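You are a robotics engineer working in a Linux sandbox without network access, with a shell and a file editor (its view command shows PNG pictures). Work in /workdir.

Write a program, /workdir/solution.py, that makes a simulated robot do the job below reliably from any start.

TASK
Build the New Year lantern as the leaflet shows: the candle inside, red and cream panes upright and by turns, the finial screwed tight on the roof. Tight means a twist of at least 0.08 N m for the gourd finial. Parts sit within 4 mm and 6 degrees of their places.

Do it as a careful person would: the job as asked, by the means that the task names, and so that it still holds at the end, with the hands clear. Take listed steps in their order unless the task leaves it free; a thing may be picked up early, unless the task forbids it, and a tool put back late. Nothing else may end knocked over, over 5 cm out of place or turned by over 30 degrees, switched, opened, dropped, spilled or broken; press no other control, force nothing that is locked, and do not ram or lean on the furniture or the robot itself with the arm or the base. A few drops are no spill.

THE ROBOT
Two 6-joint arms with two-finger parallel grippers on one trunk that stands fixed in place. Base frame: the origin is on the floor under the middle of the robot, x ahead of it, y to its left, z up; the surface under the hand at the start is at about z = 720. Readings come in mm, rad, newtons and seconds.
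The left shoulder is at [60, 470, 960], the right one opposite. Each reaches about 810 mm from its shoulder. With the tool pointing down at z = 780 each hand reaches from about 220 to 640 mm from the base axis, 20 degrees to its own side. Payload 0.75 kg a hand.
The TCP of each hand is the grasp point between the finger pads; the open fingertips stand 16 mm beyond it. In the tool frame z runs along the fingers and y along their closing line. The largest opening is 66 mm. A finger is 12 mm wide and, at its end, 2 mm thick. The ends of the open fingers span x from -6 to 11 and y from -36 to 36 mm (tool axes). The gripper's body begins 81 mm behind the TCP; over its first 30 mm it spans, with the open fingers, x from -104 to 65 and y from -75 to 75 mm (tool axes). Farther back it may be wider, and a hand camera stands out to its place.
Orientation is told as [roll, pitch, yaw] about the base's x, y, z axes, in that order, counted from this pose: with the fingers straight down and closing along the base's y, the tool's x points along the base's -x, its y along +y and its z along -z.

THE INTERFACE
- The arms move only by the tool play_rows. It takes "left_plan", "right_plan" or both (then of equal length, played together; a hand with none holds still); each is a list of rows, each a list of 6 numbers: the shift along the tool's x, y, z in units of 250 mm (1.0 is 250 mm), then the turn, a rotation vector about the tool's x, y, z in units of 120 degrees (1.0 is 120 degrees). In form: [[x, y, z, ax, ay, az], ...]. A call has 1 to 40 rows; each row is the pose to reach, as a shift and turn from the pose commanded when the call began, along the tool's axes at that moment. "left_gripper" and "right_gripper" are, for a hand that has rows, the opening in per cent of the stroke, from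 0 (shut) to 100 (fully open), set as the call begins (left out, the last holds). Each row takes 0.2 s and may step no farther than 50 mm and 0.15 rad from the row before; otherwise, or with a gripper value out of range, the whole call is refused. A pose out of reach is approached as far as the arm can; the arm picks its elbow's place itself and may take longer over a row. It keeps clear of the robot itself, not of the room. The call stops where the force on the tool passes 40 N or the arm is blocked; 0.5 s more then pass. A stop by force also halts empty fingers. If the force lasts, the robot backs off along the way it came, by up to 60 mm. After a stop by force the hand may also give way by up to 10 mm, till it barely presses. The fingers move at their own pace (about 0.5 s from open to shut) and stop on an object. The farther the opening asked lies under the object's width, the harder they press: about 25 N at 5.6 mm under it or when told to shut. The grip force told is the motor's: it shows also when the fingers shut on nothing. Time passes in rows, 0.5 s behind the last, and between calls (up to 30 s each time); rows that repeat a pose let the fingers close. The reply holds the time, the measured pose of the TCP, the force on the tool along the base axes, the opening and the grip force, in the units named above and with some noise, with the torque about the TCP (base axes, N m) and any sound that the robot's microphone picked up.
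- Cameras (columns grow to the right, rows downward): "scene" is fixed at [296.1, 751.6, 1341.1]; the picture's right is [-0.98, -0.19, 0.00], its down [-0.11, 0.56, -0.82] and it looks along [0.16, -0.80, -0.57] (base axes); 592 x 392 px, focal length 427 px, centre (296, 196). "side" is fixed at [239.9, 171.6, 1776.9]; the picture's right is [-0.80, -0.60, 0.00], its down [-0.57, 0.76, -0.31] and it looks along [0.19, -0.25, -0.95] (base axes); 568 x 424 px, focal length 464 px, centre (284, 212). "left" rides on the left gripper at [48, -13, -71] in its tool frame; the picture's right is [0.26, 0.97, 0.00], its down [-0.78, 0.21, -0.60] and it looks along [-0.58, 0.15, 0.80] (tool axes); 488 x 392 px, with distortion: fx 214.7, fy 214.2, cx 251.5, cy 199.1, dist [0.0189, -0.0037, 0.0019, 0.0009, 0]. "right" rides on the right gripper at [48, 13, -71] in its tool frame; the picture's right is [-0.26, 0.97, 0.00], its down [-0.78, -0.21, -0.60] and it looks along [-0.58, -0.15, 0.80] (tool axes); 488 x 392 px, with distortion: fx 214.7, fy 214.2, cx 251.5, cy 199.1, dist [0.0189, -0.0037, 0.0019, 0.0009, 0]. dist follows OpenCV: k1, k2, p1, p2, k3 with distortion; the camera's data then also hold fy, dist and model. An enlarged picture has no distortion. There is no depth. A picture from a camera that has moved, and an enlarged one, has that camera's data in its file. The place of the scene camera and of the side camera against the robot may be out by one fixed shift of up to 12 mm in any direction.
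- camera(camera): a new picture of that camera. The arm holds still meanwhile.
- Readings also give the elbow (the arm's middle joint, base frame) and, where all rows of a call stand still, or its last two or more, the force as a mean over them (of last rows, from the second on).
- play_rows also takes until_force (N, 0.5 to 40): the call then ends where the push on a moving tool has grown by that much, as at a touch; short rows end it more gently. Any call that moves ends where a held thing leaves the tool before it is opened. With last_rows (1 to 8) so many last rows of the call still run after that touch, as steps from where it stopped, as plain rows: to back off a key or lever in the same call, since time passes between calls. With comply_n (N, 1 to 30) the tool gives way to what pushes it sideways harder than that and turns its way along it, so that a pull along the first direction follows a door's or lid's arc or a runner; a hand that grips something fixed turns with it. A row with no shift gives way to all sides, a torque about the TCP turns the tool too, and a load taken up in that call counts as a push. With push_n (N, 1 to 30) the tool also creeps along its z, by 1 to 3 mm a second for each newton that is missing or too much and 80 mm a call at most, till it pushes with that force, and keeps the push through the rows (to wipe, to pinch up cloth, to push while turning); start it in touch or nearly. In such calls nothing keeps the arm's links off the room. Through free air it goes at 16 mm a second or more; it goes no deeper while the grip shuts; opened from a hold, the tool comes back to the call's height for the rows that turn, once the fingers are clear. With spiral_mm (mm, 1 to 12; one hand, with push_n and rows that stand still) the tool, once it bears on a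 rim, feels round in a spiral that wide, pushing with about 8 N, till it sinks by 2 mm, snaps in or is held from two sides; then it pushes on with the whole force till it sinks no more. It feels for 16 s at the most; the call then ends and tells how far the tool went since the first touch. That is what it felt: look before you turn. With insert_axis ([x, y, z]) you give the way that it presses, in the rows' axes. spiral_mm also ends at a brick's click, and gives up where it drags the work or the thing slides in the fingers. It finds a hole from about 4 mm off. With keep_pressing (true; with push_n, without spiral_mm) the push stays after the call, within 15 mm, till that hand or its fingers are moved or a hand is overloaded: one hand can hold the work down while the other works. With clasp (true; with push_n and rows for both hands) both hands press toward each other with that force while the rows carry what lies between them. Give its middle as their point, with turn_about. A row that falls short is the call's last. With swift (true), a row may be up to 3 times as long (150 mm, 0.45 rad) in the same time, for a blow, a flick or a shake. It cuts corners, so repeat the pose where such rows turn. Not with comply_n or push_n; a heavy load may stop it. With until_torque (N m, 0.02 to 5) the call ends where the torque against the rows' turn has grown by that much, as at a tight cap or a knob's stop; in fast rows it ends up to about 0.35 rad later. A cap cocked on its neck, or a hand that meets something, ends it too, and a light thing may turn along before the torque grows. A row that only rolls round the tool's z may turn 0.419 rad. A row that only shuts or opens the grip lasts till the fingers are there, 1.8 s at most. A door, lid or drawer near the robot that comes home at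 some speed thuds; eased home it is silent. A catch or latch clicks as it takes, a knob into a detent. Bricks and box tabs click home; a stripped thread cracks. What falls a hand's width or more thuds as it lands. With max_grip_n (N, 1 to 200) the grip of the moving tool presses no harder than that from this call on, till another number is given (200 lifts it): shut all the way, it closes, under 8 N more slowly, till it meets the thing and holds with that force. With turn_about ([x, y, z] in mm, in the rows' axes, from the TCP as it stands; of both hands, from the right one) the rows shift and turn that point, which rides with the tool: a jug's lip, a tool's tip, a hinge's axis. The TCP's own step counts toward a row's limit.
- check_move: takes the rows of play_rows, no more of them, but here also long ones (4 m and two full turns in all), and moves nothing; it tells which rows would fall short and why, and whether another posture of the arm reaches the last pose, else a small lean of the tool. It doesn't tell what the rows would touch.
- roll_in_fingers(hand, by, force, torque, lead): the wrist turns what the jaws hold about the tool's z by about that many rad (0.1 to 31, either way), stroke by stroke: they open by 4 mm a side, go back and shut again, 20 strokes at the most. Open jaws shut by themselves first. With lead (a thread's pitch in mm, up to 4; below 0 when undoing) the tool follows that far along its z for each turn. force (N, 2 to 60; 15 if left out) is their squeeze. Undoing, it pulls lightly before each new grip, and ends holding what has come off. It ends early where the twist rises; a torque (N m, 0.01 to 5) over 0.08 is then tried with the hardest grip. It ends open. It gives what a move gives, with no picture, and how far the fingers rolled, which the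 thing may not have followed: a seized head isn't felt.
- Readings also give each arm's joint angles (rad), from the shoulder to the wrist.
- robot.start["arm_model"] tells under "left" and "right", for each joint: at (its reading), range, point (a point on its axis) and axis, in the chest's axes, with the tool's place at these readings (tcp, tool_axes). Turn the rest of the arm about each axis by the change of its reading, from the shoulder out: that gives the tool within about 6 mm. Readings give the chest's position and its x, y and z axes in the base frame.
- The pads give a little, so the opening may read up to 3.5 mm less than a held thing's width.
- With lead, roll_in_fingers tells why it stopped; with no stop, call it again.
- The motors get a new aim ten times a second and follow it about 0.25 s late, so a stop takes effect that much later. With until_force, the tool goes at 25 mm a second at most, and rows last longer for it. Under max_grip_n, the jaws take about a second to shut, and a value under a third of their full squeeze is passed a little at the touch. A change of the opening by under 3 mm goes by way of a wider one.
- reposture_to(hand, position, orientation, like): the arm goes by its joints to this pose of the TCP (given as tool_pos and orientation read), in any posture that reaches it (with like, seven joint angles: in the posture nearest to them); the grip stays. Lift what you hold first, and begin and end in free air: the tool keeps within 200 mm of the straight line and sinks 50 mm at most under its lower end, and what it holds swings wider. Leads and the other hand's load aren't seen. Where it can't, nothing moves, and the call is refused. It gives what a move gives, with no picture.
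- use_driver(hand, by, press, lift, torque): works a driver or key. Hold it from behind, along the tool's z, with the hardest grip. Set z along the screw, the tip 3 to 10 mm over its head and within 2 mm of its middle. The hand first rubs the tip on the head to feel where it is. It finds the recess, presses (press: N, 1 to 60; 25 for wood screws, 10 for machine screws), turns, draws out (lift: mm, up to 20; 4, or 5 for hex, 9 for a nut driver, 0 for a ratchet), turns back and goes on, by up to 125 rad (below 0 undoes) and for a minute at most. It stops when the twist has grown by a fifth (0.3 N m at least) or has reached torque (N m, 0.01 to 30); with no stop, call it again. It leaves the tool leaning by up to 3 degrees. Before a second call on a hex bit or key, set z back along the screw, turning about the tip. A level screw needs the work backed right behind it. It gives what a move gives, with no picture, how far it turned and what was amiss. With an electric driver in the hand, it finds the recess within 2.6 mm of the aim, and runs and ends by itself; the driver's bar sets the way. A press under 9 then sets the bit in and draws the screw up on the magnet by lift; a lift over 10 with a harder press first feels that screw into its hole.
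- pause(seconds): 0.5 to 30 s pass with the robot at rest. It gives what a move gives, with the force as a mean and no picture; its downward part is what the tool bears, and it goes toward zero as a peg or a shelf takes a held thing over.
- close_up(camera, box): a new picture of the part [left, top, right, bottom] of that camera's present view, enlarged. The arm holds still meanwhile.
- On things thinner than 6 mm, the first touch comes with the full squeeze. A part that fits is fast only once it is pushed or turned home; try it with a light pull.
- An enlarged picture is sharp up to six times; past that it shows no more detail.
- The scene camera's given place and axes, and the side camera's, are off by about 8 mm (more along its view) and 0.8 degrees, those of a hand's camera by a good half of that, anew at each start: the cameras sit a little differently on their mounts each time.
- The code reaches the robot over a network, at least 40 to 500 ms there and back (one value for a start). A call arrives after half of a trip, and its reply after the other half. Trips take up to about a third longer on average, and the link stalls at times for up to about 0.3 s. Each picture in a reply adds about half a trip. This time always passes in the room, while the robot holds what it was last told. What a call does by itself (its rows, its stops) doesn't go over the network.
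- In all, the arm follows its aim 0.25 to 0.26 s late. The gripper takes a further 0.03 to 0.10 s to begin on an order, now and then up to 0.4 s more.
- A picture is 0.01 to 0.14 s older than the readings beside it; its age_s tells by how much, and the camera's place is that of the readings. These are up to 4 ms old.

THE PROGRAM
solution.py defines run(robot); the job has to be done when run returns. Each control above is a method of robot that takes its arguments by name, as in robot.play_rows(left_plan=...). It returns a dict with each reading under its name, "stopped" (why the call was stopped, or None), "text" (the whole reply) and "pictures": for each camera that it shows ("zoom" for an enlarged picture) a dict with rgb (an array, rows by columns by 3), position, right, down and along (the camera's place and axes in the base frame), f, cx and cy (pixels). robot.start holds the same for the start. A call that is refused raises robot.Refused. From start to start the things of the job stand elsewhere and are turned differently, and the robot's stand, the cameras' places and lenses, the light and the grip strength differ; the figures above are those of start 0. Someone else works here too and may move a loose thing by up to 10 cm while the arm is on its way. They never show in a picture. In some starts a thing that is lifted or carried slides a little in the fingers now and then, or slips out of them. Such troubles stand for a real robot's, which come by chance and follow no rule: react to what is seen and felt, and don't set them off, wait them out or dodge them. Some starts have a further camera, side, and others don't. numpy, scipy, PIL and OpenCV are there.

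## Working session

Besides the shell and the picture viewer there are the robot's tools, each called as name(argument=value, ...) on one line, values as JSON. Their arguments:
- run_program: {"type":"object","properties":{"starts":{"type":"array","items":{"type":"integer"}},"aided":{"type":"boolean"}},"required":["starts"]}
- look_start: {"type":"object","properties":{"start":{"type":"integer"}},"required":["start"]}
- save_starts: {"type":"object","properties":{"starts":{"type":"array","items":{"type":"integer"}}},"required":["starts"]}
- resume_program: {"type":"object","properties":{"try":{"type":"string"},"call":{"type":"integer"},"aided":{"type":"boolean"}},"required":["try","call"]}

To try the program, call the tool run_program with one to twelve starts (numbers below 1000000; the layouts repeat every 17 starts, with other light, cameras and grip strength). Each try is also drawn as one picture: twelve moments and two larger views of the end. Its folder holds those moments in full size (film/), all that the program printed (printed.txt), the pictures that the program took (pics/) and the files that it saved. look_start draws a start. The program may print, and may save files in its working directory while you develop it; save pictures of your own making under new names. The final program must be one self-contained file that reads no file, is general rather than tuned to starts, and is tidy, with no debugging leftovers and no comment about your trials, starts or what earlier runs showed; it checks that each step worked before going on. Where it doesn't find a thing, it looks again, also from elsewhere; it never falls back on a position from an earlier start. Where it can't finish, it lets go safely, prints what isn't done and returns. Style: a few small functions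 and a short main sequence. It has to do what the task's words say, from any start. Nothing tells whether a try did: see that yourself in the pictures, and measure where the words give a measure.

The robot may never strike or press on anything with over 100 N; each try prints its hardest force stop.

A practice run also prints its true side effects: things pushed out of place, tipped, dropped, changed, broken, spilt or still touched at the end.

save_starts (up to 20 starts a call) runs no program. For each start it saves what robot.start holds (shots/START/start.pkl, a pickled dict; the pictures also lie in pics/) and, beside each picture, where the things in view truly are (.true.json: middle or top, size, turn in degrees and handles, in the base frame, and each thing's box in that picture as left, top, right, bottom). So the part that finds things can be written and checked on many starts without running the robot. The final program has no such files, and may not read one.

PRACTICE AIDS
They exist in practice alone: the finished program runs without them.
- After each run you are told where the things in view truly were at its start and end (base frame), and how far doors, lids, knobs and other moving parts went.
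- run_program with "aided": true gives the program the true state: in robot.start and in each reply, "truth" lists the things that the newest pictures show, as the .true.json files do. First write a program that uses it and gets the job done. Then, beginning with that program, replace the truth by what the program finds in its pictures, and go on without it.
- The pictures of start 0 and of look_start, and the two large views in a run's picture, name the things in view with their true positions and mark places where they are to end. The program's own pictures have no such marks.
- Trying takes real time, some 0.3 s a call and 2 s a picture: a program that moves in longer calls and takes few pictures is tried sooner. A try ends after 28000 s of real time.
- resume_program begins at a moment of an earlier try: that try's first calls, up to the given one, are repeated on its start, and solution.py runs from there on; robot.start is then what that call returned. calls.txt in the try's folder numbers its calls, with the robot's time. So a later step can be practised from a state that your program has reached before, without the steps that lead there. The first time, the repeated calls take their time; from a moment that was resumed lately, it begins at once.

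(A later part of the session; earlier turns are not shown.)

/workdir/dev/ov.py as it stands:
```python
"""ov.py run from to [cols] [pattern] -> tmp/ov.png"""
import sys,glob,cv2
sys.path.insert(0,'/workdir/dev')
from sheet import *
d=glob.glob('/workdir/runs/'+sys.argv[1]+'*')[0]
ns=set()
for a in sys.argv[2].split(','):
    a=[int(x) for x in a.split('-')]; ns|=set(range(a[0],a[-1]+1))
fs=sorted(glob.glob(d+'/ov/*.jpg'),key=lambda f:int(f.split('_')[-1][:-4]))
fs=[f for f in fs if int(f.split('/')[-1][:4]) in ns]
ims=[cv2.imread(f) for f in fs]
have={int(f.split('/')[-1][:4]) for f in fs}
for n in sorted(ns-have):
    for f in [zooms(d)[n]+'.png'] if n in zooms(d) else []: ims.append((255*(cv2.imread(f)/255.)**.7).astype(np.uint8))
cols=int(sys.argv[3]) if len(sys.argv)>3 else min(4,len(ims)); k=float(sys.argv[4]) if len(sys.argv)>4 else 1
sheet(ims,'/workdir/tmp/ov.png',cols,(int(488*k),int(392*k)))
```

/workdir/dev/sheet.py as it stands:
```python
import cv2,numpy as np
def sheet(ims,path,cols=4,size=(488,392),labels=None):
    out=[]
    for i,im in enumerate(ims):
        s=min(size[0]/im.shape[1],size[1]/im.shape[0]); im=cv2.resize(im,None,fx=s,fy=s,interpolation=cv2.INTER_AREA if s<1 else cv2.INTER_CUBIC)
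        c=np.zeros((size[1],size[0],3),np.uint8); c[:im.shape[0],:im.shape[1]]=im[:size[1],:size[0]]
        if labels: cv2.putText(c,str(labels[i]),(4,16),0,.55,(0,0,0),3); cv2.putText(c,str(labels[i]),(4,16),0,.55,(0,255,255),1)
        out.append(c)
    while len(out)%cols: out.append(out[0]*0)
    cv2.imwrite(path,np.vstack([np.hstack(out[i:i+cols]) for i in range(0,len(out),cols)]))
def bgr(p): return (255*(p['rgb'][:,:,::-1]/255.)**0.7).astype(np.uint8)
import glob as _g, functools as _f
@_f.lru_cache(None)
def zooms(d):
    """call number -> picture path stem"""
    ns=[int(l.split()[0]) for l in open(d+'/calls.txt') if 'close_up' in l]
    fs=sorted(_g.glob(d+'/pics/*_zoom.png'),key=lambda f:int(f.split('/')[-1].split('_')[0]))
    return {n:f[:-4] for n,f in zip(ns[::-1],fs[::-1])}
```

View /workdir/tmp/ov.png

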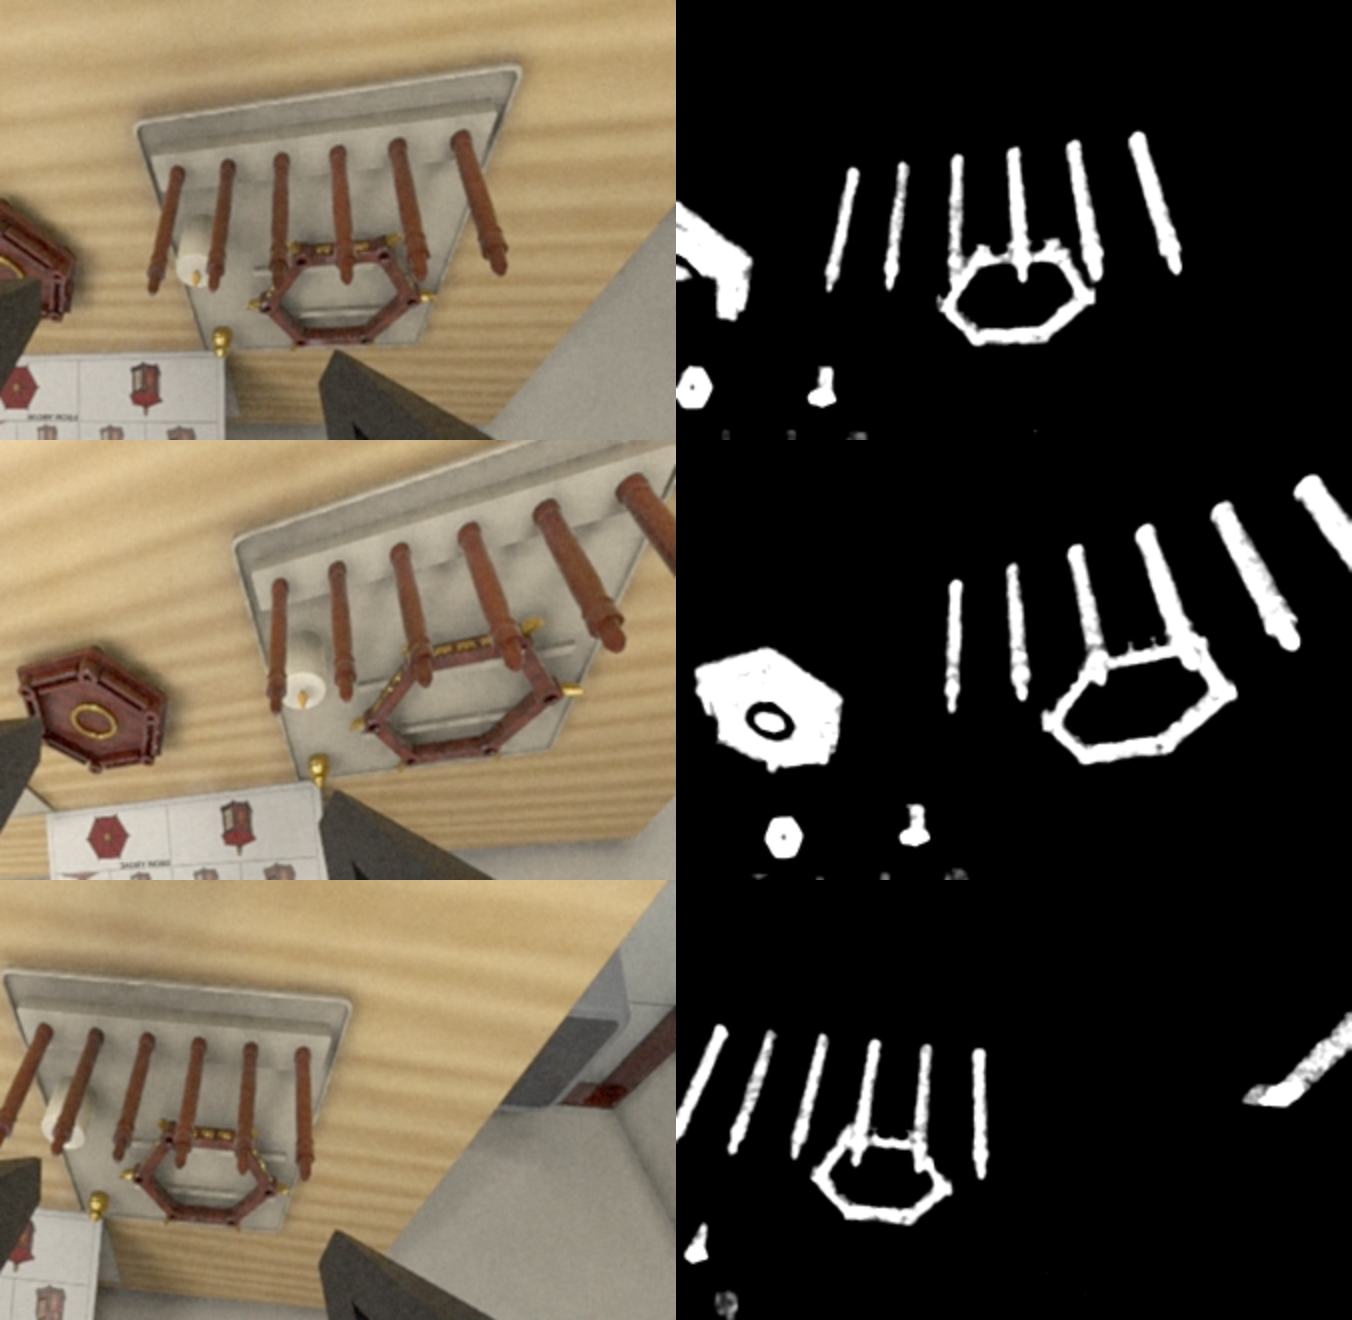

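```bash
cd /workdir; n=$(grep -n " FIT post" runs/019_start11/log.txt | tail -1 | cut -d: -f1); tail -n +$n runs/019_start11/log.txt | cut -c1-200 | grep -v "^  File\|^    \|thing " | head -110
```

```text
[168 339 721] FIT post7
[168 339 721]   plan l post7 cost 1.24 tilt 25 q [-0.64  0.58  1.65  0.56  0.92 -1.77]
[169 346 731]   travel l [444. 285. 907.] err [-0.   0.2 -0.1] [0.1 0.  0. ] q [-0.64  0.48  1.59  0.47  1.05 -1.66] cpu 0.1
[170 346 732]     measure l post7 score 0.80 amount 159 f 571 moved [0.9 0.2 0. ] [0.3 0.1 0. ] sd [1.9 1.5 2. ] [0.4 0.5 0.2]
[171 350 738]      move l 10 by [   0.  109.   48.   53. -131.  -94.] miss [ 0.8 -0.3 -4.9 -1.6  1.2  4.4]
[172 350 739]     measure l post7 score 0.86 amount 185 f 407 moved [ 0.4  0.3 -1.5] [-0.1  0.1 -0. ] sd [0.6 0.6 1. ] [0.2 0.2 0.2]
[172 350 739]    steer l post7 True before [-0.9 -1.4 -1. ] [0.2 0.  0. ] after [-0.7 -0.8 -2.9] [ 0.2 -0.1  0. ]
[173 352 743]      move l 2 by [ 3.  5.  3. -0. -6. -1.] miss [-0.8 -3.5  2.   0.6  1.9 -0.1]
[174 352 745]     measure l post7 score 0.87 amount 184 f 410 moved [ 0.1  0.2 -0.3] [ 0. -0.  0.] sd [0.4 0.4 0.5] [0.2 0.2 0.2]
[174 352 745]    steer l post7 True before [-0.2  0.6 -1. ] [-0.  -0.1  0. ] after [-0.4  1.1 -1.3] [ 0.  -0.1  0.1]
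[174 352 745]   steered True
[175 355 749]   grip l 0 width 11.1 force 32.8 moved [-0.2 -0.5 -0. ] [-0.1  0.2 -0.2]
[176 358 756]      move l 8 by [  0. -82. -47. -43. 111.  78.] miss [-2.3  7.8 -1.6  0.9  1.2 -5.2]
[177 358 758]     measure l post7 score 0.83 amount 172 f 378 moved [ 1.7 -0.1 -1.3] [ 0.1 -0.8  0.3] sd [3.4 3.4 1.6] [1.6 1.6 0.7]
[178 365 774]   travel l [202. -60. 897.] err [ 1.7 -0.2  0.5] [-0.1  0.1  0.1] q [-1.46  0.91  0.89  0.4   1.32 -1.55] cpu 0.3
[179 365 777]     measure l base0 score 0.60 amount 1335 f 373 moved [ 0.4  0.8 -0.7] [ 0.2  0.1 -0.2] sd [0.9 0.9 0.8] [0.2 0.2 0.2]
[179 365 778]     measure l post7 score 0.71 amount 165 f 373 moved [4.1 4.5 0.2] [ 2.1 -1.8 -0.1] sd [4.6 4.5 2.1] [2.2 2.2 1. ]
[180 365 782]     measure r base0 score 0.69 amount 1395 f 524 moved [ 0.1  0.2 -0.2] [0. 0. 0.] sd [0.4 0.6 0.7] [0.1 0.1 0.1]
[180 365 782]     measure r post7 score 0.28 amount 134 f 524 moved [-0.1  0.   0.3] [ 0.2 -0.2  0. ] sd [0.6 0.8 0.9] [0.4 0.3 0.9]
[181 370 788]      move l 4 by [ 19.   7.  11. -47. -25.  21.] miss [-2.1 -1.3  1.4  0.8  6.4 -4.1]
[182 370 790]     measure l base0 score 0.64 amount 1207 f 427 moved [ 0.4  0.3 -0.3] [ 0.   0.  -0.1] sd [0.5 0.3 0.6] [0.2 0.2 0.1]
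[182 370 790]     measure l post7 score 0.59 amount 165 f 427 moved [-0.2 -0.1  0.1] [ 0.   0.1 -0.1] sd [0.4 0.5 0.7] [0.3 0.3 0.9]
[183 370 792]     measure r base0 score 0.70 amount 1399 f 548 moved [ 0.   0.1 -0.1] [0. 0. 0.] sd [0.4 0.6 0.7] [0.1 0.1 0.1]
[183 370 793]     measure r post7 score 0.31 amount 136 f 548 moved [-0.2 -0.2  0.3] [ 0.1 -0.1  0. ] sd [0.5 0.8 0.8] [0.3 0.3 0.9]
[183 370 793]    steer l base0 True before [-2.   0.7  0.3] [0.2 0.2 0.2] after [-2.1  0.6  0.9] [0.2 0.2 0.1]
[184 373 797]      move l 2 by [ 2.  2. -1.  1. -7.  1.] miss [ 0.  -1.5  4.5 -0.9 -8.4 -0.2]
[185 375 800]      move l 2 by [-0.  1. -5.  1.  8.  0.] miss [ 0.2 -1.6  5.9 -1.5 -3.3  1.6]
[186 375 802]     measure l base0 score 0.63 amount 1224 f 427 moved [ 0.1 -0.   0.1] [ 0.   0.  -0.1] sd [0.5 0.2 0.6] [0.1 0.1 0.1]
[186 375 802]     measure l post7 score 0.58 amount 165 f 427 moved [-0.1 -0.   0. ] [ 0.   0.1 -0. ] sd [0.4 0.5 0.5] [0.3 0.2 0.9]
[187 375 805]     measure r base0 score 0.70 amount 1384 f 552 moved [ 0.1  0.2 -0.1] [0. 0. 0.] sd [0.4 0.6 0.7] [0.1 0.1 0.1]
[187 375 805]     measure r post7 score 0.39 amount 136 f 552 moved [ 0.1 -0.   0.1] [ 0.1 -0.1  0. ] sd [0.5 0.8 0.7] [0.3 0.2 0.9]
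[187 375 805]    steer l base0 True before [-1.1  0.3 -1. ] [-0.   0.1 -0.1] after [-1.6  0.5 -0.5] [-0.   0.2 -0.1]
[188 378 810]      move l 2 by [-0.  2. -5.  3.  1. -3.] miss [ 0.5 -0.5  2.7  0.  -3.4  0.6]
[189 378 813]     measure l base0 score 0.64 amount 1226 f 427 moved [ 0.   0.1 -0.4] [-0.  0.  0.] sd [0.5 0.2 0.6] [0.1 0.1 0.1]
[189 378 813]     measure l post7 score 0.59 amount 165 f 427 moved [-0.1  0.   0. ] [ 0.  0. -0.] sd [0.4 0.4 0.5] [0.2 0.2 0.9]
[190 378 815]     measure r base0 score 0.70 amount 1364 f 552 moved [ 0.1  0.1 -0.1] [ 0. -0.  0.] sd [0.4 0.6 0.7] [0.1 0.1 0.1]
[190 378 815]     measure r post7 score 0.35 amount 136 f 552 moved [-0.3 -0.2  0.2] [-0.  0.  0.] sd [0.5 0.7 0.7] [0.2 0.2 0.9]
[190 378 815]    steer l base0 True before [ 0.2  0.1 -0.5] [-0.  -0.  -0.1] after [-0.1  0.2 -0.4] [-0.1 -0.  -0.2]
[190 378 815]   steered True
[191 382 821]      move l 5 by [ -1.  15.  10.   3. -20. -13.] miss [  0.1 -14.1   1.3  10.6  -3.5   2.6]
[191 382 821]   pressed False [ 4.7  0.2 18. ] [-0.1 -1.  -0.4] force [2.1, -14.1, 10.2]
[192 384 826]      move l 3 by [ -0.  -6. -30. -16.  49.  17.] miss [-0.6  2.3  2.6 -0.3 -5.1 -1.3]
[193 384 828]     measure l base0 score 0.61 amount 1337 f 388 moved [ 0.1  0.  -0.4] [ 0.   0.  -0.1] sd [0.7 0.6 0.6] [0.1 0.1 0.3]
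[193 384 829]     measure l post7 score 0.62 amount 167 f 388 moved [-3.8 -1.1  0.2] [-0.6  1.9 -0.5] sd [4.5 4.5 2. ] [2.2 2.2 1.2]
[194 384 832]     measure r base0 score 0.71 amount 1409 f 531 moved [ 0.1  0.1 -0.1] [-0.  0.  0.] sd [0.5 0.6 0.7] [0.1 0.1 0.2]
[194 384 832]     measure r post7 score 0.42 amount 137 f 531 moved [-1.5 -1.4  0.7] [-0.3  0.4  0.1] sd [0.6 0.9 0.8] [0.4 0.3 1.2]
[195 388 837]      move l 3 by [-11.  -3.  35.  36. -35. -49.] miss [ 0.2  1.2 -3.7 -4.2  0.9  0.1]
[196 388 839]     measure l base0 score 0.62 amount 1235 f 417 moved [ 0.1 -0.2 -0.2] [-0.  0. -0.] sd [0.5 0.3 0.6] [0.1 0.1 0.1]
[196 388 839]     measure l post7 score 0.59 amount 167 f 417 moved [-0.2 -0.   0. ] [ 0.   0.1 -0. ] sd [0.5 0.6 0.6] [0.4 0.3 1.2]
[197 388 842]     measure r base0 score 0.69 amount 1368 f 552 moved [ 0.1  0.1 -0.1] [-0. -0.  0.] sd [0.4 0.6 0.7] [0.1 0.1 0.1]
[197 388 842]     measure r post7 score 0.39 amount 136 f 552 moved [-0.2 -0.3  0.2] [-0.  0.  0.] sd [0.5 0.8 0.7] [0.3 0.3 1.1]
[197 388 842]    steer l base0 True before [-0.1 -1.3  0.1] [-0.2  0.1  0.1] after [-0.3 -1.2  0.1] [-0.1  0.1 -0. ]
[198 392 848]      move l 2 by [ 0. -2.  4.  4. -2. -3.] miss [-0.1  0.5 -2.4 -1.3  0.5  1.5]
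[199 392 850]     measure l base0 score 0.63 amount 1229 f 417 moved [ 0.1 -0.1 -0.2] [-0.  0. -0.] sd [0.5 0.2 0.5] [0.1 0.1 0.1]
[199 392 850]     measure l post7 score 0.57 amount 168 f 417 moved [-0. -0. -0.] [-0.1  0.   0. ] sd [0.4 0.5 0.5] [0.3 0.2 1.1]
[200 392 852]     measure r base0 score 0.69 amount 1365 f 550 moved [ 0.   0.  -0.1] [0. 0. 0.] sd [0.4 0.6 0.7] [0.1 0.1 0.1]
[200 392 853]     measure r post7 score 0.36 amount 136 f 550 moved [-0.4 -0.4  0.3] [-0.   0.   0.1] sd [0.5 0.8 0.7] [0.3 0.2 1.1]
[200 392 853]    steer l base0 True before [ 0.2 -0.7  0.3] [-0.1  0.  -0.1] after [ 0.3 -0.7  0.3] [-0.1 -0.  -0.1]
[200 392 853]   steered True
[201 396 861]      move l 6 by [  0.  11.  19.   5. -26. -14.] miss [ 3.7 -8.3 -8.4  9.4  4.4  8. ]
[201 396 861]   pressed False [ 5.5  2.  17.7] [ 0.1 -0.8 -0.3] force [-0.7, -6.0, 6.1]
[202 398 866]      move l 3 by [ -4. -13. -19. -16.  39.  13.] miss [-0.5 -4.8  2.8 -3.1 -3.9  0.9]
[203 398 868]     measure l base0 score 0.61 amount 1363 f 379 moved [0.2 0.3 0. ] [ 0.  0. -0.] sd [0.7 0.6 0.6] [0.1 0.1 0.3]
[203 398 869]     measure l post7 score 0.59 amount 172 f 379 moved [-3.1 -2.2  0.4] [-1.1  1.5 -0.2] sd [4.5 4.6 2.1] [2.2 2.1 1.4]
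[204 398 872]     measure r base0 score 0.70 amount 1427 f 521 moved [-0.1 -0.1 -0. ] [ 0. -0.  0.] sd [0.5 0.6 0.7] [0.1 0.1 0.2]
[204 398 872]     measure r post7 score 0.35 amount 138 f 521 moved [-0.9 -0.9  0.4] [-0.2  0.2  0. ] sd [0.6 0.9 0.8] [0.4 0.3 1.3]
[205 402 878]      move l 3 by [-11.  13.  22.  40. -24. -41.] miss [-0.8 -4.1 10.7  0.9 -6.  -2.4]
[206 402 879]     measure l base0 score 0.60 amount 1210 f 403 moved [-0.   0.1 -0.2] [ 0.  0. -0.] sd [0.5 0.3 0.6] [0.1 0.1 0.1]
[206 402 879]     measure l post7 score 0.58 amount 172 f 403 moved [-0.1 -0.1 -0.2] [-0.1  0.1  0. ] sd [0.5 0.6 0.6] [0.4 0.3 1.3]
[207 402 882]     measure r base0 score 0.69 amount 1372 f 552 moved [ 0. -0. -0.] [0. 0. 0.] sd [0.4 0.6 0.7] [0.1 0.1 0.1]
[207 402 883]     measure r post7 score 0.41 amount 135 f 552 moved [-0.1  0.1  0.2] [ 0.1 -0.1  0.1] sd [0.6 0.8 0.7] [0.3 0.3 1.3]
[207 402 883]    steer l base0 True before [-1.3  0.5 -0.9] [ 0.   0.  -0.1] after [-1.2  0.7 -0.7] [-0.1  0.1 -0. ]
[208 406 886]      move l 2 by [ -1.   4. -10.   2.   5.  -0.] miss [ 1.   3.2 -3.6 -0.7  5.4 -0.1]
[209 406 888]     measure l base0 score 0.61 amount 1206 f 403 moved [-0.  -0.1 -0.1] [ 0.  0. -0.] sd [0.5 0.2 0.5] [0.1 0.1 0.1]
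[209 406 888]     measure l post7 score 0.57 amount 170 f 403 moved [-0.1 -0.1 -0.1] [-0.1  0.1  0.2] sd [0.4 0.5 0.5] [0.3 0.3 1.3]
[210 406 891]     measure r base0 score 0.69 amount 1369 f 550 moved [ 0.  -0.  -0.1] [-0.  0.  0.] sd [0.4 0.6 0.7] [0.1 0.1 0.1]
[210 406 891]     measure r post7 score 0.39 amount 135 f 550 moved [-0.3 -0.2  0.2] [ 0.1 -0.   0. ] sd [0.5 0.8 0.7] [0.3 0.2 1.3]
[210 406 891]    steer l base0 True before [-0.4  1.1 -0.7] [0.2 0.2 0.2] after [-0.5  1.  -0.5] [0.1 0.2 0.4]
[210 406 891]   steered True
[211 410 900]      move l 5 by [ -1.  10.  18.   6. -31. -11.] miss [  1.1  -6.  -11.6  10.7   7.7   8.4]
[211 410 900]   pressed False [ 5.   1.2 17.6] [ 0.3 -0.7 -0.4] force [1.1, -4.0, 5.5]
[212 412 904]      move l 3 by [ -1. -16. -15. -18.  35.  14.] miss [-1.2  0.7 -1.7 -2.5 -1.7  1.2]
[213 412 906]     measure l base0 score 0.59 amount 1359 f 366 moved [-0.1 -0.2 -0.1] [ 0.  0. -0.] sd [0.7 0.6 0.6] [0.1 0.1 0.3]
[213 412 906]     measure l post7 score 0.58 amount 175 f 366 moved [-3.5 -3.4  0. ] [-1.8  1.8  0.1] sd [4.5 4.6 2. ] [2.2 2.2 1.5]
[214 412 910]     measure r base0 score 0.70 amount 1424 f 528 moved [ 0.   0.1 -0. ] [0.  0.  0.1] sd [0.5 0.6 0.7] [0.1 0.1 0.2]
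[214 412 911]     measure r post7 score 0.42 amount 138 f 528 moved [-0.9 -0.6  0.6] [-0.   0.1 -0.2] sd [0.7 1.  0.8] [0.5 0.4 1.4]
[215 416 916]      move l 4 by [-15.   9.  25.  53. -20. -44.] miss [ 0.6  5.4 -5.3 -3.2  1.7  1.7]
[216 416 918]     measure l base0 score 0.56 amount 1246 f 386 moved [ 0.1  0.1 -0.1] [ 0.  0. -0.] sd [0.5 0.3 0.5] [0.1 0.1 0.1]
[216 416 919]     measure l post7 score 0.55 amount 175 f 386 moved [ 0.2  0.1 -0.1] [-0.1 -0.   0.2] sd [0.7 0.8 0.6] [0.5 0.4 1.4]
[217 416 922]     measure r base0 score 0.69 amount 1359 f 556 moved [ 0.1  0.1 -0.1] [0. 0. 0.] sd [0.4 0.6 0.7] [0.1 0.1 0.1]
[217 416 922]     measure r post7 score 0.37 amount 134 f 556 moved [-0.4 -0.4  0.4] [ 0.1 -0.  -0.1] sd [0.6 0.8 0.7] [0.3 0.3 1.4]
[217 416 922]    steer l base0 True before [-0.1 -0.5 -1.6] [-0.   0.2  0. ] after [-0.2 -0.5 -1.4] [-0.   0.2  0.2]
[217 416 922]   steered True
[218 421 928]      move l 5 by [ -0.   8.  19.   7. -26. -13.] miss [ 0.5 -7.2 -9.2  9.4  3.5  6.7]
[218 421 928]   pressed False [ 5.  -0.1 17.5] [ 0.1 -0.8 -0.4] force [1.6, -7.3, 4.7]
[219 423 934]      move l 3 by [ -1. -15. -16. -17.  38.  18.] miss [-0.5  0.6 -5.1 -4.6  3.5 -3. ]
[220 423 936]     measure l base0 score 0.57 amount 1343 f 355 moved [-0.2  0.1 -0.2] [ 0.   0.1 -0. ] sd [0.7 0.6 0.6] [0.1 0.1 0.3]
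[220 423 936]     measure l post7 score 0.56 amount 177 f 355 moved [-1.8 -1.6 -0. ] [-1.   1.1  0.2] sd [4.5 4.6 2.1] [2.2 2.2 1.6]
[221 423 940]     measure r base0 score 0.70 amount 1410 f 524 moved [ 0.2  0.  -0. ] [0. 0. 0.] sd [0.5 0.6 0.7] [0.1 0.1 0.2]
[221 423 941]     measure r post7 score 0.37 amount 137 f 524 moved [-1.5 -1.2  0.7] [-0.2  0.3 -0.3] sd [0.7 1.  0.8] [0.5 0.4 1.6]
[221 423 941] FAILED Traceback (most recent call last):
<run_path>.Trouble: the post does not go in

[221 423 941]    MISSING finial16
```

```bash
cd /workdir; python3 dev/ov.py 019_start11 177,179,180,189,190,199,200 4 0.95
```

```text
(no output)
```

View /workdir/tmp/ov.png

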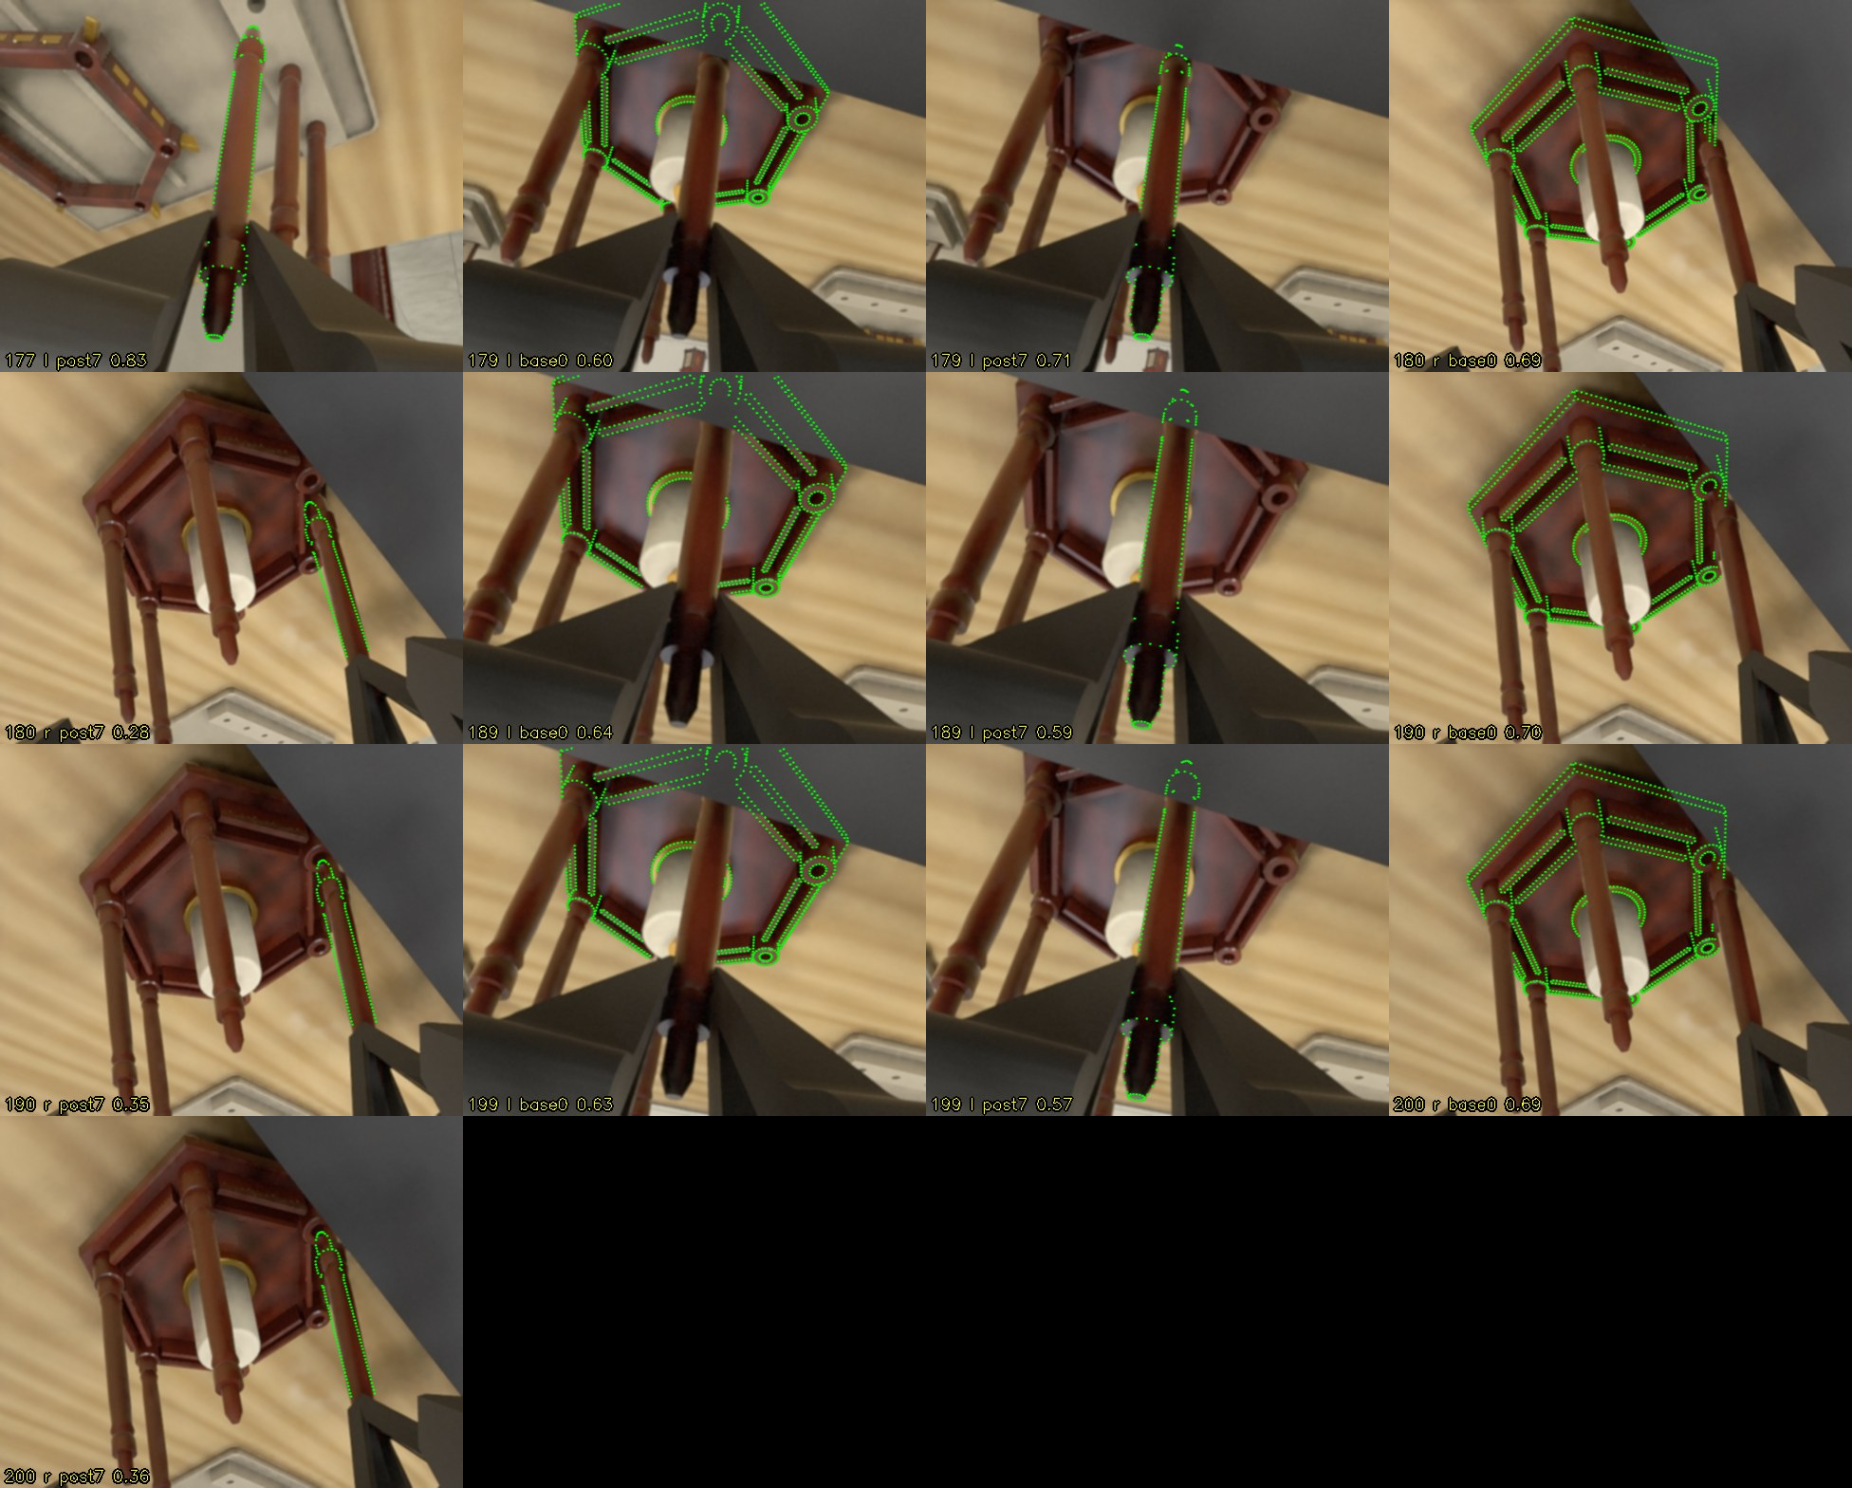

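```bash
cd /workdir; for s in 3 13; do n=$(grep -n " FIT cream" runs/019_start$s/log.txt | tail -1 | cut -d: -f1); tail -n +$n runs/019_start$s/log.txt | cut -c1-170 | grep -v "^  File\|^    \|thing \|move r\|base0 score" | head -42; echo; done
```

```text
[363 652 1454] FIT cream pane13
[363 652 1454]   plan r cream pane13 cost 0.79 tilt 0 q [ 0.25  0.64  1.51 -0.02  0.95 -1.3 ]
[364 657 1461]   travel r [ 486. -361.  885.] err [0.4 0.3 0.4] [0.1 0.1 0. ] q [ 0.26  0.56  1.48 -0.02  1.03 -1.29] cpu 0.1
[365 657 1462]     measure r cream pane13 score 0.76 amount 118 f 593 moved [ 0.8 -0.  -0.2] [-0.  -0.3  0.2] sd [2.6 1.3 1.4] [1.3 1.8 1.1]
[367 660 1468]     measure r cream pane13 score 0.71 amount 204 f 454 moved [-0.1  0.2 -0.4] [-0.1  0.1 -0. ] sd [0.5 1.  0.9] [0.5 0.2 0.3]
[367 660 1468]    steer r cream pane13 True before [-0.3 -0.1  0. ] [-0.1  0.  -0. ] after [-1.4 -0.8 -0.1] [-0.1 -0.1 -0.1]
[367 660 1468]   steered True
[368 662 1471]   grip r 0 width 3.9 force 33.2 moved [ 1.4  0.6 -0.4] [0.1 0.1 0.1]
[370 665 1478]     measure r cream pane13 score 0.68 amount 257 f 425 moved [-0.4 -1.3 -0.6] [-0.1  0.1 -0.3] sd [0.8 4.4 1.6] [2.3 0.4 0.7]
[371 673 1492]   travel r [ 237.  -85. 1012.] err [-0.1  0.8 -0.8] [-0.1 -0.2  0.1] q [ 1.14  0.41  1.25  0.    1.45 -1.15] cpu 0.1
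[372 673 1494]     measure r cream pane13 score 0.70 amount 257 f 414 moved [-0.2 -0.2  0.5] [0.  0.  0.1] sd [1.  6.  2.1] [3.  0.5 0.8]
[373 673 1497]     measure l cream pane13 score 0.77 amount 604 f 329 moved [ 0.2 -0.8  0.3] [ 0.   0.1 -0.1] sd [0.5 1.  0.8] [0.3 0.2 0.3]
[375 680 1509]     measure r cream pane13 score 0.69 amount 233 f 459 moved [-0.1  0.   0. ] [-0. -0.  0.] sd [0.3 0.5 0.6] [0.2 0.2 0.2]
[376 680 1512]     measure l cream pane13 score 0.69 amount 212 f 498 moved [ 0.  -0.2 -0.3] [-0.   0.1 -0. ] sd [0.5 0.9 0.8] [0.2 0.2 0.2]
[376 680 1512]    steer r base0 True before [1.3 1.2 7.3] [ 0.2 -0.1 -0.1] after [2.1 2.2 7.2] [ 0.3  0.  -0. ]
[378 683 1517]     measure r cream pane13 score 0.68 amount 228 f 459 moved [-0.   0.   0.1] [ 0. -0.  0.] sd [0.2 0.4 0.5] [0.2 0.1 0.2]
[379 683 1520]     measure l cream pane13 score 0.67 amount 182 f 510 moved [-0.1 -0.1 -0.2] [-0. -0. -0.] sd [0.4 0.9 0.7] [0.2 0.2 0.2]
[379 683 1520]    steer r base0 True before [1.  0.8 1.8] [ 0.3 -0.2 -0.1] after [2.1 2.  1.6] [ 0.3 -0.1 -0. ]
[381 686 1524]     measure r cream pane13 score 0.69 amount 229 f 462 moved [-0.  -0.   0.1] [ 0. -0.  0.] sd [0.2 0.4 0.5] [0.2 0.1 0.2]
[382 686 1526]     measure l cream pane13 score 0.67 amount 180 f 510 moved [-0.1 -0.2 -0.2] [-0.  0. -0.] sd [0.4 0.9 0.7] [0.2 0.1 0.2]
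[382 686 1526]    steer r base0 True before [0.9 0.8 1.3] [ 0.3 -0.3 -0.1] after [2.  2.1 1.1] [ 0.4 -0.2 -0. ]
[384 688 1531]     measure r cream pane13 score 0.67 amount 229 f 463 moved [-0.   0.   0.1] [ 0. -0.  0.] sd [0.2 0.4 0.5] [0.2 0.1 0.1]
[385 688 1533]     measure l cream pane13 score 0.67 amount 180 f 510 moved [-0.1 -0.1 -0.1] [-0.  0. -0.] sd [0.4 0.9 0.7] [0.2 0.1 0.2]
[385 688 1533]    steer r base0 True before [0.2 0.6 1.2] [ 0.3 -0.2 -0.1] after [1.6 1.9 1.1] [ 0.4 -0.1 -0. ]
[387 690 1539]     measure r cream pane13 score 0.67 amount 228 f 464 moved [-0.  -0.   0.2] [ 0. -0. -0.] sd [0.2 0.4 0.5] [0.2 0.1 0.1]
[388 690 1541]     measure l cream pane13 score 0.67 amount 188 f 510 moved [-0.1 -0.1 -0.1] [ 0.  0. -0.] sd [0.4 0.9 0.7] [0.2 0.1 0.2]
[388 690 1541]    steer r base0 True before [ 0.5 -1.1  1.4] [-0.1 -0.3 -0.1] after [2.  0.5 1.1] [ 0.  -0.2  0. ]
[388 690 1541]   steered False
[389 694 1547]   pressed False [ 2.4  1.3 15.5] [ 0.2 -0.4 -0. ] force [0.4, -0.4, 4.1]
[391 696 1556]     measure r cream pane13 score 0.71 amount 237 f 414 moved [-0.3 -0.1  1.1] [0.  0.1 0.1] sd [1.  5.9 2.1] [3.  0.5 0.8]
[392 696 1559]     measure l cream pane13 score 0.66 amount 209 f 494 moved [ 0.  -0.8 -0.9] [-0.3  0.1 -0.1] sd [0.5 1.7 1. ] [0.7 0.2 0.3]
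[393 696 1561]     measure r cream pane13 score 0.71 amount 235 f 450 moved [0.  0.1 0.3] [ 0.1 -0.1  0.1] sd [0.3 1.2 0.6] [0.5 0.2 0.2]
[394 696 1564]     measure l cream pane13 score 0.68 amount 209 f 496 moved [-0.1 -0.4 -0.4] [-0.1  0.1 -0.1] sd [0.4 1.2 0.8] [0.4 0.2 0.2]
[394 696 1564]    steer r base0 True before [-0.1  0.5  7.4] [-0.3  0.4  0. ] after [0.1 0.6 7.6] [-0.3  0.4  0. ]
[397 701 1573]     measure r cream pane13 score 0.70 amount 230 f 454 moved [ 0.1  0.1 -0.1] [ 0.  -0.1  0. ] sd [0.2 0.9 0.5] [0.4 0.1 0.2]
[398 701 1576]     measure l cream pane13 score 0.67 amount 171 f 510 moved [-0.1 -0.1 -0.2] [-0.  0. -0.] sd [0.4 1.1 0.8] [0.4 0.2 0.2]
[398 701 1576]    steer r base0 True before [0.  0.6 0.1] [0.1 0.1 0.1] after [ 1.5  2.  -0.3] [0.2 0.1 0.2]
[400 704 1582]     measure r cream pane13 score 0.70 amount 230 f 457 moved [ 0.1  0.1 -0.1] [ 0.  -0.1  0. ] sd [0.2 0.7 0.5] [0.3 0.1 0.2]
[401 704 1584]     measure l cream pane13 score 0.67 amount 171 f 513 moved [-0.  -0.1 -0.1] [-0.  0. -0.] sd [0.4 1.  0.7] [0.3 0.1 0.2]
[401 704 1584]    steer r base0 True before [ 0.1  0.5 -0. ] [ 0.1 -0.1  0.1] after [ 1.4  2.  -0.3] [0.3 0.  0.2]
[403 706 1590]     measure r cream pane13 score 0.70 amount 230 f 457 moved [ 0.1  0.  -0. ] [ 0.  -0.1  0. ] sd [0.2 0.7 0.5] [0.3 0.1 0.2]
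[404 706 1592]     measure l cream pane13 score 0.66 amount 171 f 513 moved [-0.  -0.1 -0.1] [-0.  0. -0.] sd [0.4 1.  0.7] [0.3 0.1 0.2]

[465 822 1778] FIT cream pane12
[465 822 1778]   plan r cream pane12 cost 0.73 tilt 0 q [ 0.35  0.7   1.42 -0.01  0.98 -1.22]
[466 828 1786]   travel r [ 493. -314.  883.] err [ 0.  -0.5  0.1] [-0.1  0.1  0.1] q [ 0.32  0.63  1.37  0.07  1.12 -1.19] cpu 0.0
[467 828 1788]     measure r cream pane12 score 0.65 amount 273 f 618 moved [-0.6 -0.1 -0.3] [-0.4  0.3 -0.4] sd [2.5 1.3 1.4] [1.3 1.7 1.1]
[469 831 1795]     measure r cream pane12 score 0.63 amount 316 f 483 moved [ 0.2  0.2 -0.5] [ 0.1 -0.   0. ] sd [0.6 1.  0.9] [0.5 0.3 0.2]
[469 831 1795]    steer r cream pane12 True before [-0.4 -0.9  0. ] [-0.   0.1  0. ] after [-1.1 -2.4 -0. ] [-0.1  0.1  0.1]
[471 833 1800]     measure r cream pane12 score 0.62 amount 340 f 486 moved [-0.   0.2 -0. ] [ 0. -0.  0.] sd [0.4 0.8 0.7] [0.4 0.2 0.2]
[471 833 1800]    steer r cream pane12 True before [-1.5 -0.4 -0.2] [-0.  -0.2  0. ] after [-2.1 -2.2 -0.3] [-0.1 -0.2  0.1]
[473 836 1805]     measure r cream pane12 score 0.63 amount 360 f 489 moved [-0.   0.  -0.1] [-0.1 -0.   0. ] sd [0.3 0.6 0.6] [0.3 0.2 0.2]
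[473 836 1805]    steer r cream pane12 True before [-0.7 -0.1 -0.5] [-0.  -0.1 -0.1] after [-1.1 -1.7 -0.3] [-0.3 -0.2 -0. ]
[475 838 1810]     measure r cream pane12 score 0.63 amount 312 f 489 moved [ 0.   0.  -0.3] [-0. -0.  0.] sd [0.3 0.5 0.6] [0.2 0.1 0.2]
[475 838 1810]    steer r cream pane12 True before [-0.8 -1.1 -0.6] [ 0.1 -0.3 -0.1] after [-1.5 -2.7 -0.3] [-0.  -0.4 -0.1]
[477 840 1815]     measure r cream pane12 score 0.63 amount 367 f 491 moved [-0.   0.1 -0.1] [-0. -0. -0.] sd [0.3 0.5 0.6] [0.2 0.1 0.2]
[477 840 1815]    steer r cream pane12 True before [ 0.2  0.3 -0.3] [-0.1 -0.1 -0.2] after [-0.8 -1.5 -0.3] [-0.2 -0.3 -0.1]
[477 840 1815]   steered True
[478 842 1818]   grip r 0 width 4.0 force 19.9 moved [ 1.5  1.1 -0.6] [ 0.3  0.2 -0.1]
[480 845 1827]     measure r cream pane12 score 0.62 amount 289 f 449 moved [-0.8 -0.7  0.3] [ 0.2  0.3 -0.2] sd [0.8 4.4 1.6] [2.3 0.4 0.7]
[481 853 1842]   travel r [ 225.  -88. 1012.] err [ 0.7 -0.1 -1.1] [ 0.1 -0.3  0.1] q [ 1.13  0.38  1.28  0.09  1.49 -0.89] cpu 0.1
[482 853 1844]     measure r cream pane12 score 0.71 amount 281 f 438 moved [ 0.3 -0.3  1.5] [ 0.1 -0.3 -0.1] sd [1.  5.9 2.3] [3.  0.5 0.9]
[483 853 1847]     measure l cream pane12 score 0.77 amount 568 f 335 moved [-0.2  0.3 -0.8] [-0.1  0.   0.2] sd [0.4 1.  1.3] [0.3 0.2 0.3]
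[486 861 1862]     measure r cream pane12 score 0.54 amount 217 f 486 moved [0.1 0.1 0. ] [ 0.1 -0.1  0. ] sd [0.3 0.5 0.8] [0.3 0.2 0.2]
[487 861 1864]     measure l cream pane12 score 0.73 amount 169 f 518 moved [ 0.1 -0.1 -0.1] [ 0.   0.1 -0.1] sd [0.4 1.  0.9] [0.3 0.2 0.2]
[487 861 1864]    steer r base0 True before [1.1 1.3 7.2] [ 0.3 -0.   0. ] after [2.8 1.5 7. ] [ 0.3  0.  -0. ]
[489 864 1868]     measure r cream pane12 score 0.54 amount 200 f 489 moved [0.1 0.1 0. ] [ 0.  -0.1  0. ] sd [0.2 0.4 0.6] [0.2 0.1 0.2]
[490 864 1870]     measure l cream pane12 score 0.69 amount 142 f 532 moved [-0.   0.   0.1] [ 0.  0. -0.] sd [0.3 0.9 0.8] [0.2 0.2 0.2]
[490 864 1870]    steer r base0 True before [0.9 0.3 0.5] [0. 0. 0.] after [2.9 0.9 0.6] [0.2 0.2 0. ]
[492 867 1874]     measure r cream pane12 score 0.52 amount 203 f 491 moved [ 0.1  0.1 -0.1] [ 0.  -0.1  0. ] sd [0.2 0.4 0.6] [0.2 0.1 0.2]
[493 867 1875]     measure l cream pane12 score 0.69 amount 140 f 532 moved [0.1 0.1 0.1] [0. 0. 0.] sd [0.3 0.9 0.8] [0.2 0.1 0.2]
[493 867 1875]    steer r base0 True before [0.8 0.2 0. ] [ 0.1 -0.   0. ] after [2.8 0.9 0.4] [ 0.2  0.  -0. ]
[495 869 1879]     measure r cream pane12 score 0.54 amount 201 f 491 moved [ 0.1  0.1 -0.1] [ 0.  -0.1  0. ] sd [0.2 0.4 0.6] [0.2 0.1 0.2]
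[496 869 1881]     measure l cream pane12 score 0.65 amount 143 f 532 moved [ 0.1 -0.  -0. ] [ 0.  0. -0.] sd [0.3 0.9 0.8] [0.2 0.1 0.2]
[496 869 1881]    steer r base0 True before [1.  0.4 0.5] [ 0.2 -0.1  0.1] after [3.1 1.1 0.7] [ 0.3  0.  -0. ]
[498 872 1884]     measure r cream pane12 score 0.52 amount 200 f 491 moved [ 0.1  0.1 -0.1] [ 0.  -0.1  0. ] sd [0.2 0.4 0.6] [0.2 0.1 0.2]
[499 872 1886]     measure l cream pane12 score 0.70 amount 140 f 531 moved [ 0.1 -0.  -0. ] [ 0.  0. -0.] sd [0.3 0.9 0.8] [0.2 0.1 0.2]
[499 872 1886]    steer r base0 True before [-0.4 -1.3  0. ] [-0.1  0.1  0. ] after [ 1.6 -0.6  0.1] [0.1 0.2 0.1]
[499 872 1886]   steered False
[500 876 1889]   pressed False [ 6.  2. 21.] [ 0.6 -1.1  0.1] force [5.5, 7.4, 12.2]
[502 878 1893]     measure r cream pane12 score 0.71 amount 225 f 440 moved [-0.6  0.5 -2.5] [0.5 0.2 0.1] sd [1.  5.9 2.1] [3.  0.5 0.8]
[503 878 1895]     measure l cream pane12 score 0.73 amount 171 f 518 moved [ 0.1 -0.2  0.4] [-0.   0.1 -0.1] sd [0.4 1.5 1.3] [0.6 0.2 0.3]
[504 878 1896]     measure r cream pane12 score 0.69 amount 219 f 494 moved [ 0.1  0.3 -0.2] [ 0.1 -0.1  0.1] sd [0.3 1.2 0.8] [0.5 0.2 0.3]
[505 878 1898]     measure l cream pane12 score 0.73 amount 171 f 518 moved [ 0.1 -0.1 -0. ] [-0.  0. -0.] sd [0.3 1.2 0.8] [0.4 0.2 0.2]
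[505 878 1898]    steer r base0 True before [1.2 0.8 6.3] [ 0.7  0.2 -0.1] after [1.4 1.  6.4] [ 0.8  0.2 -0.1]
```

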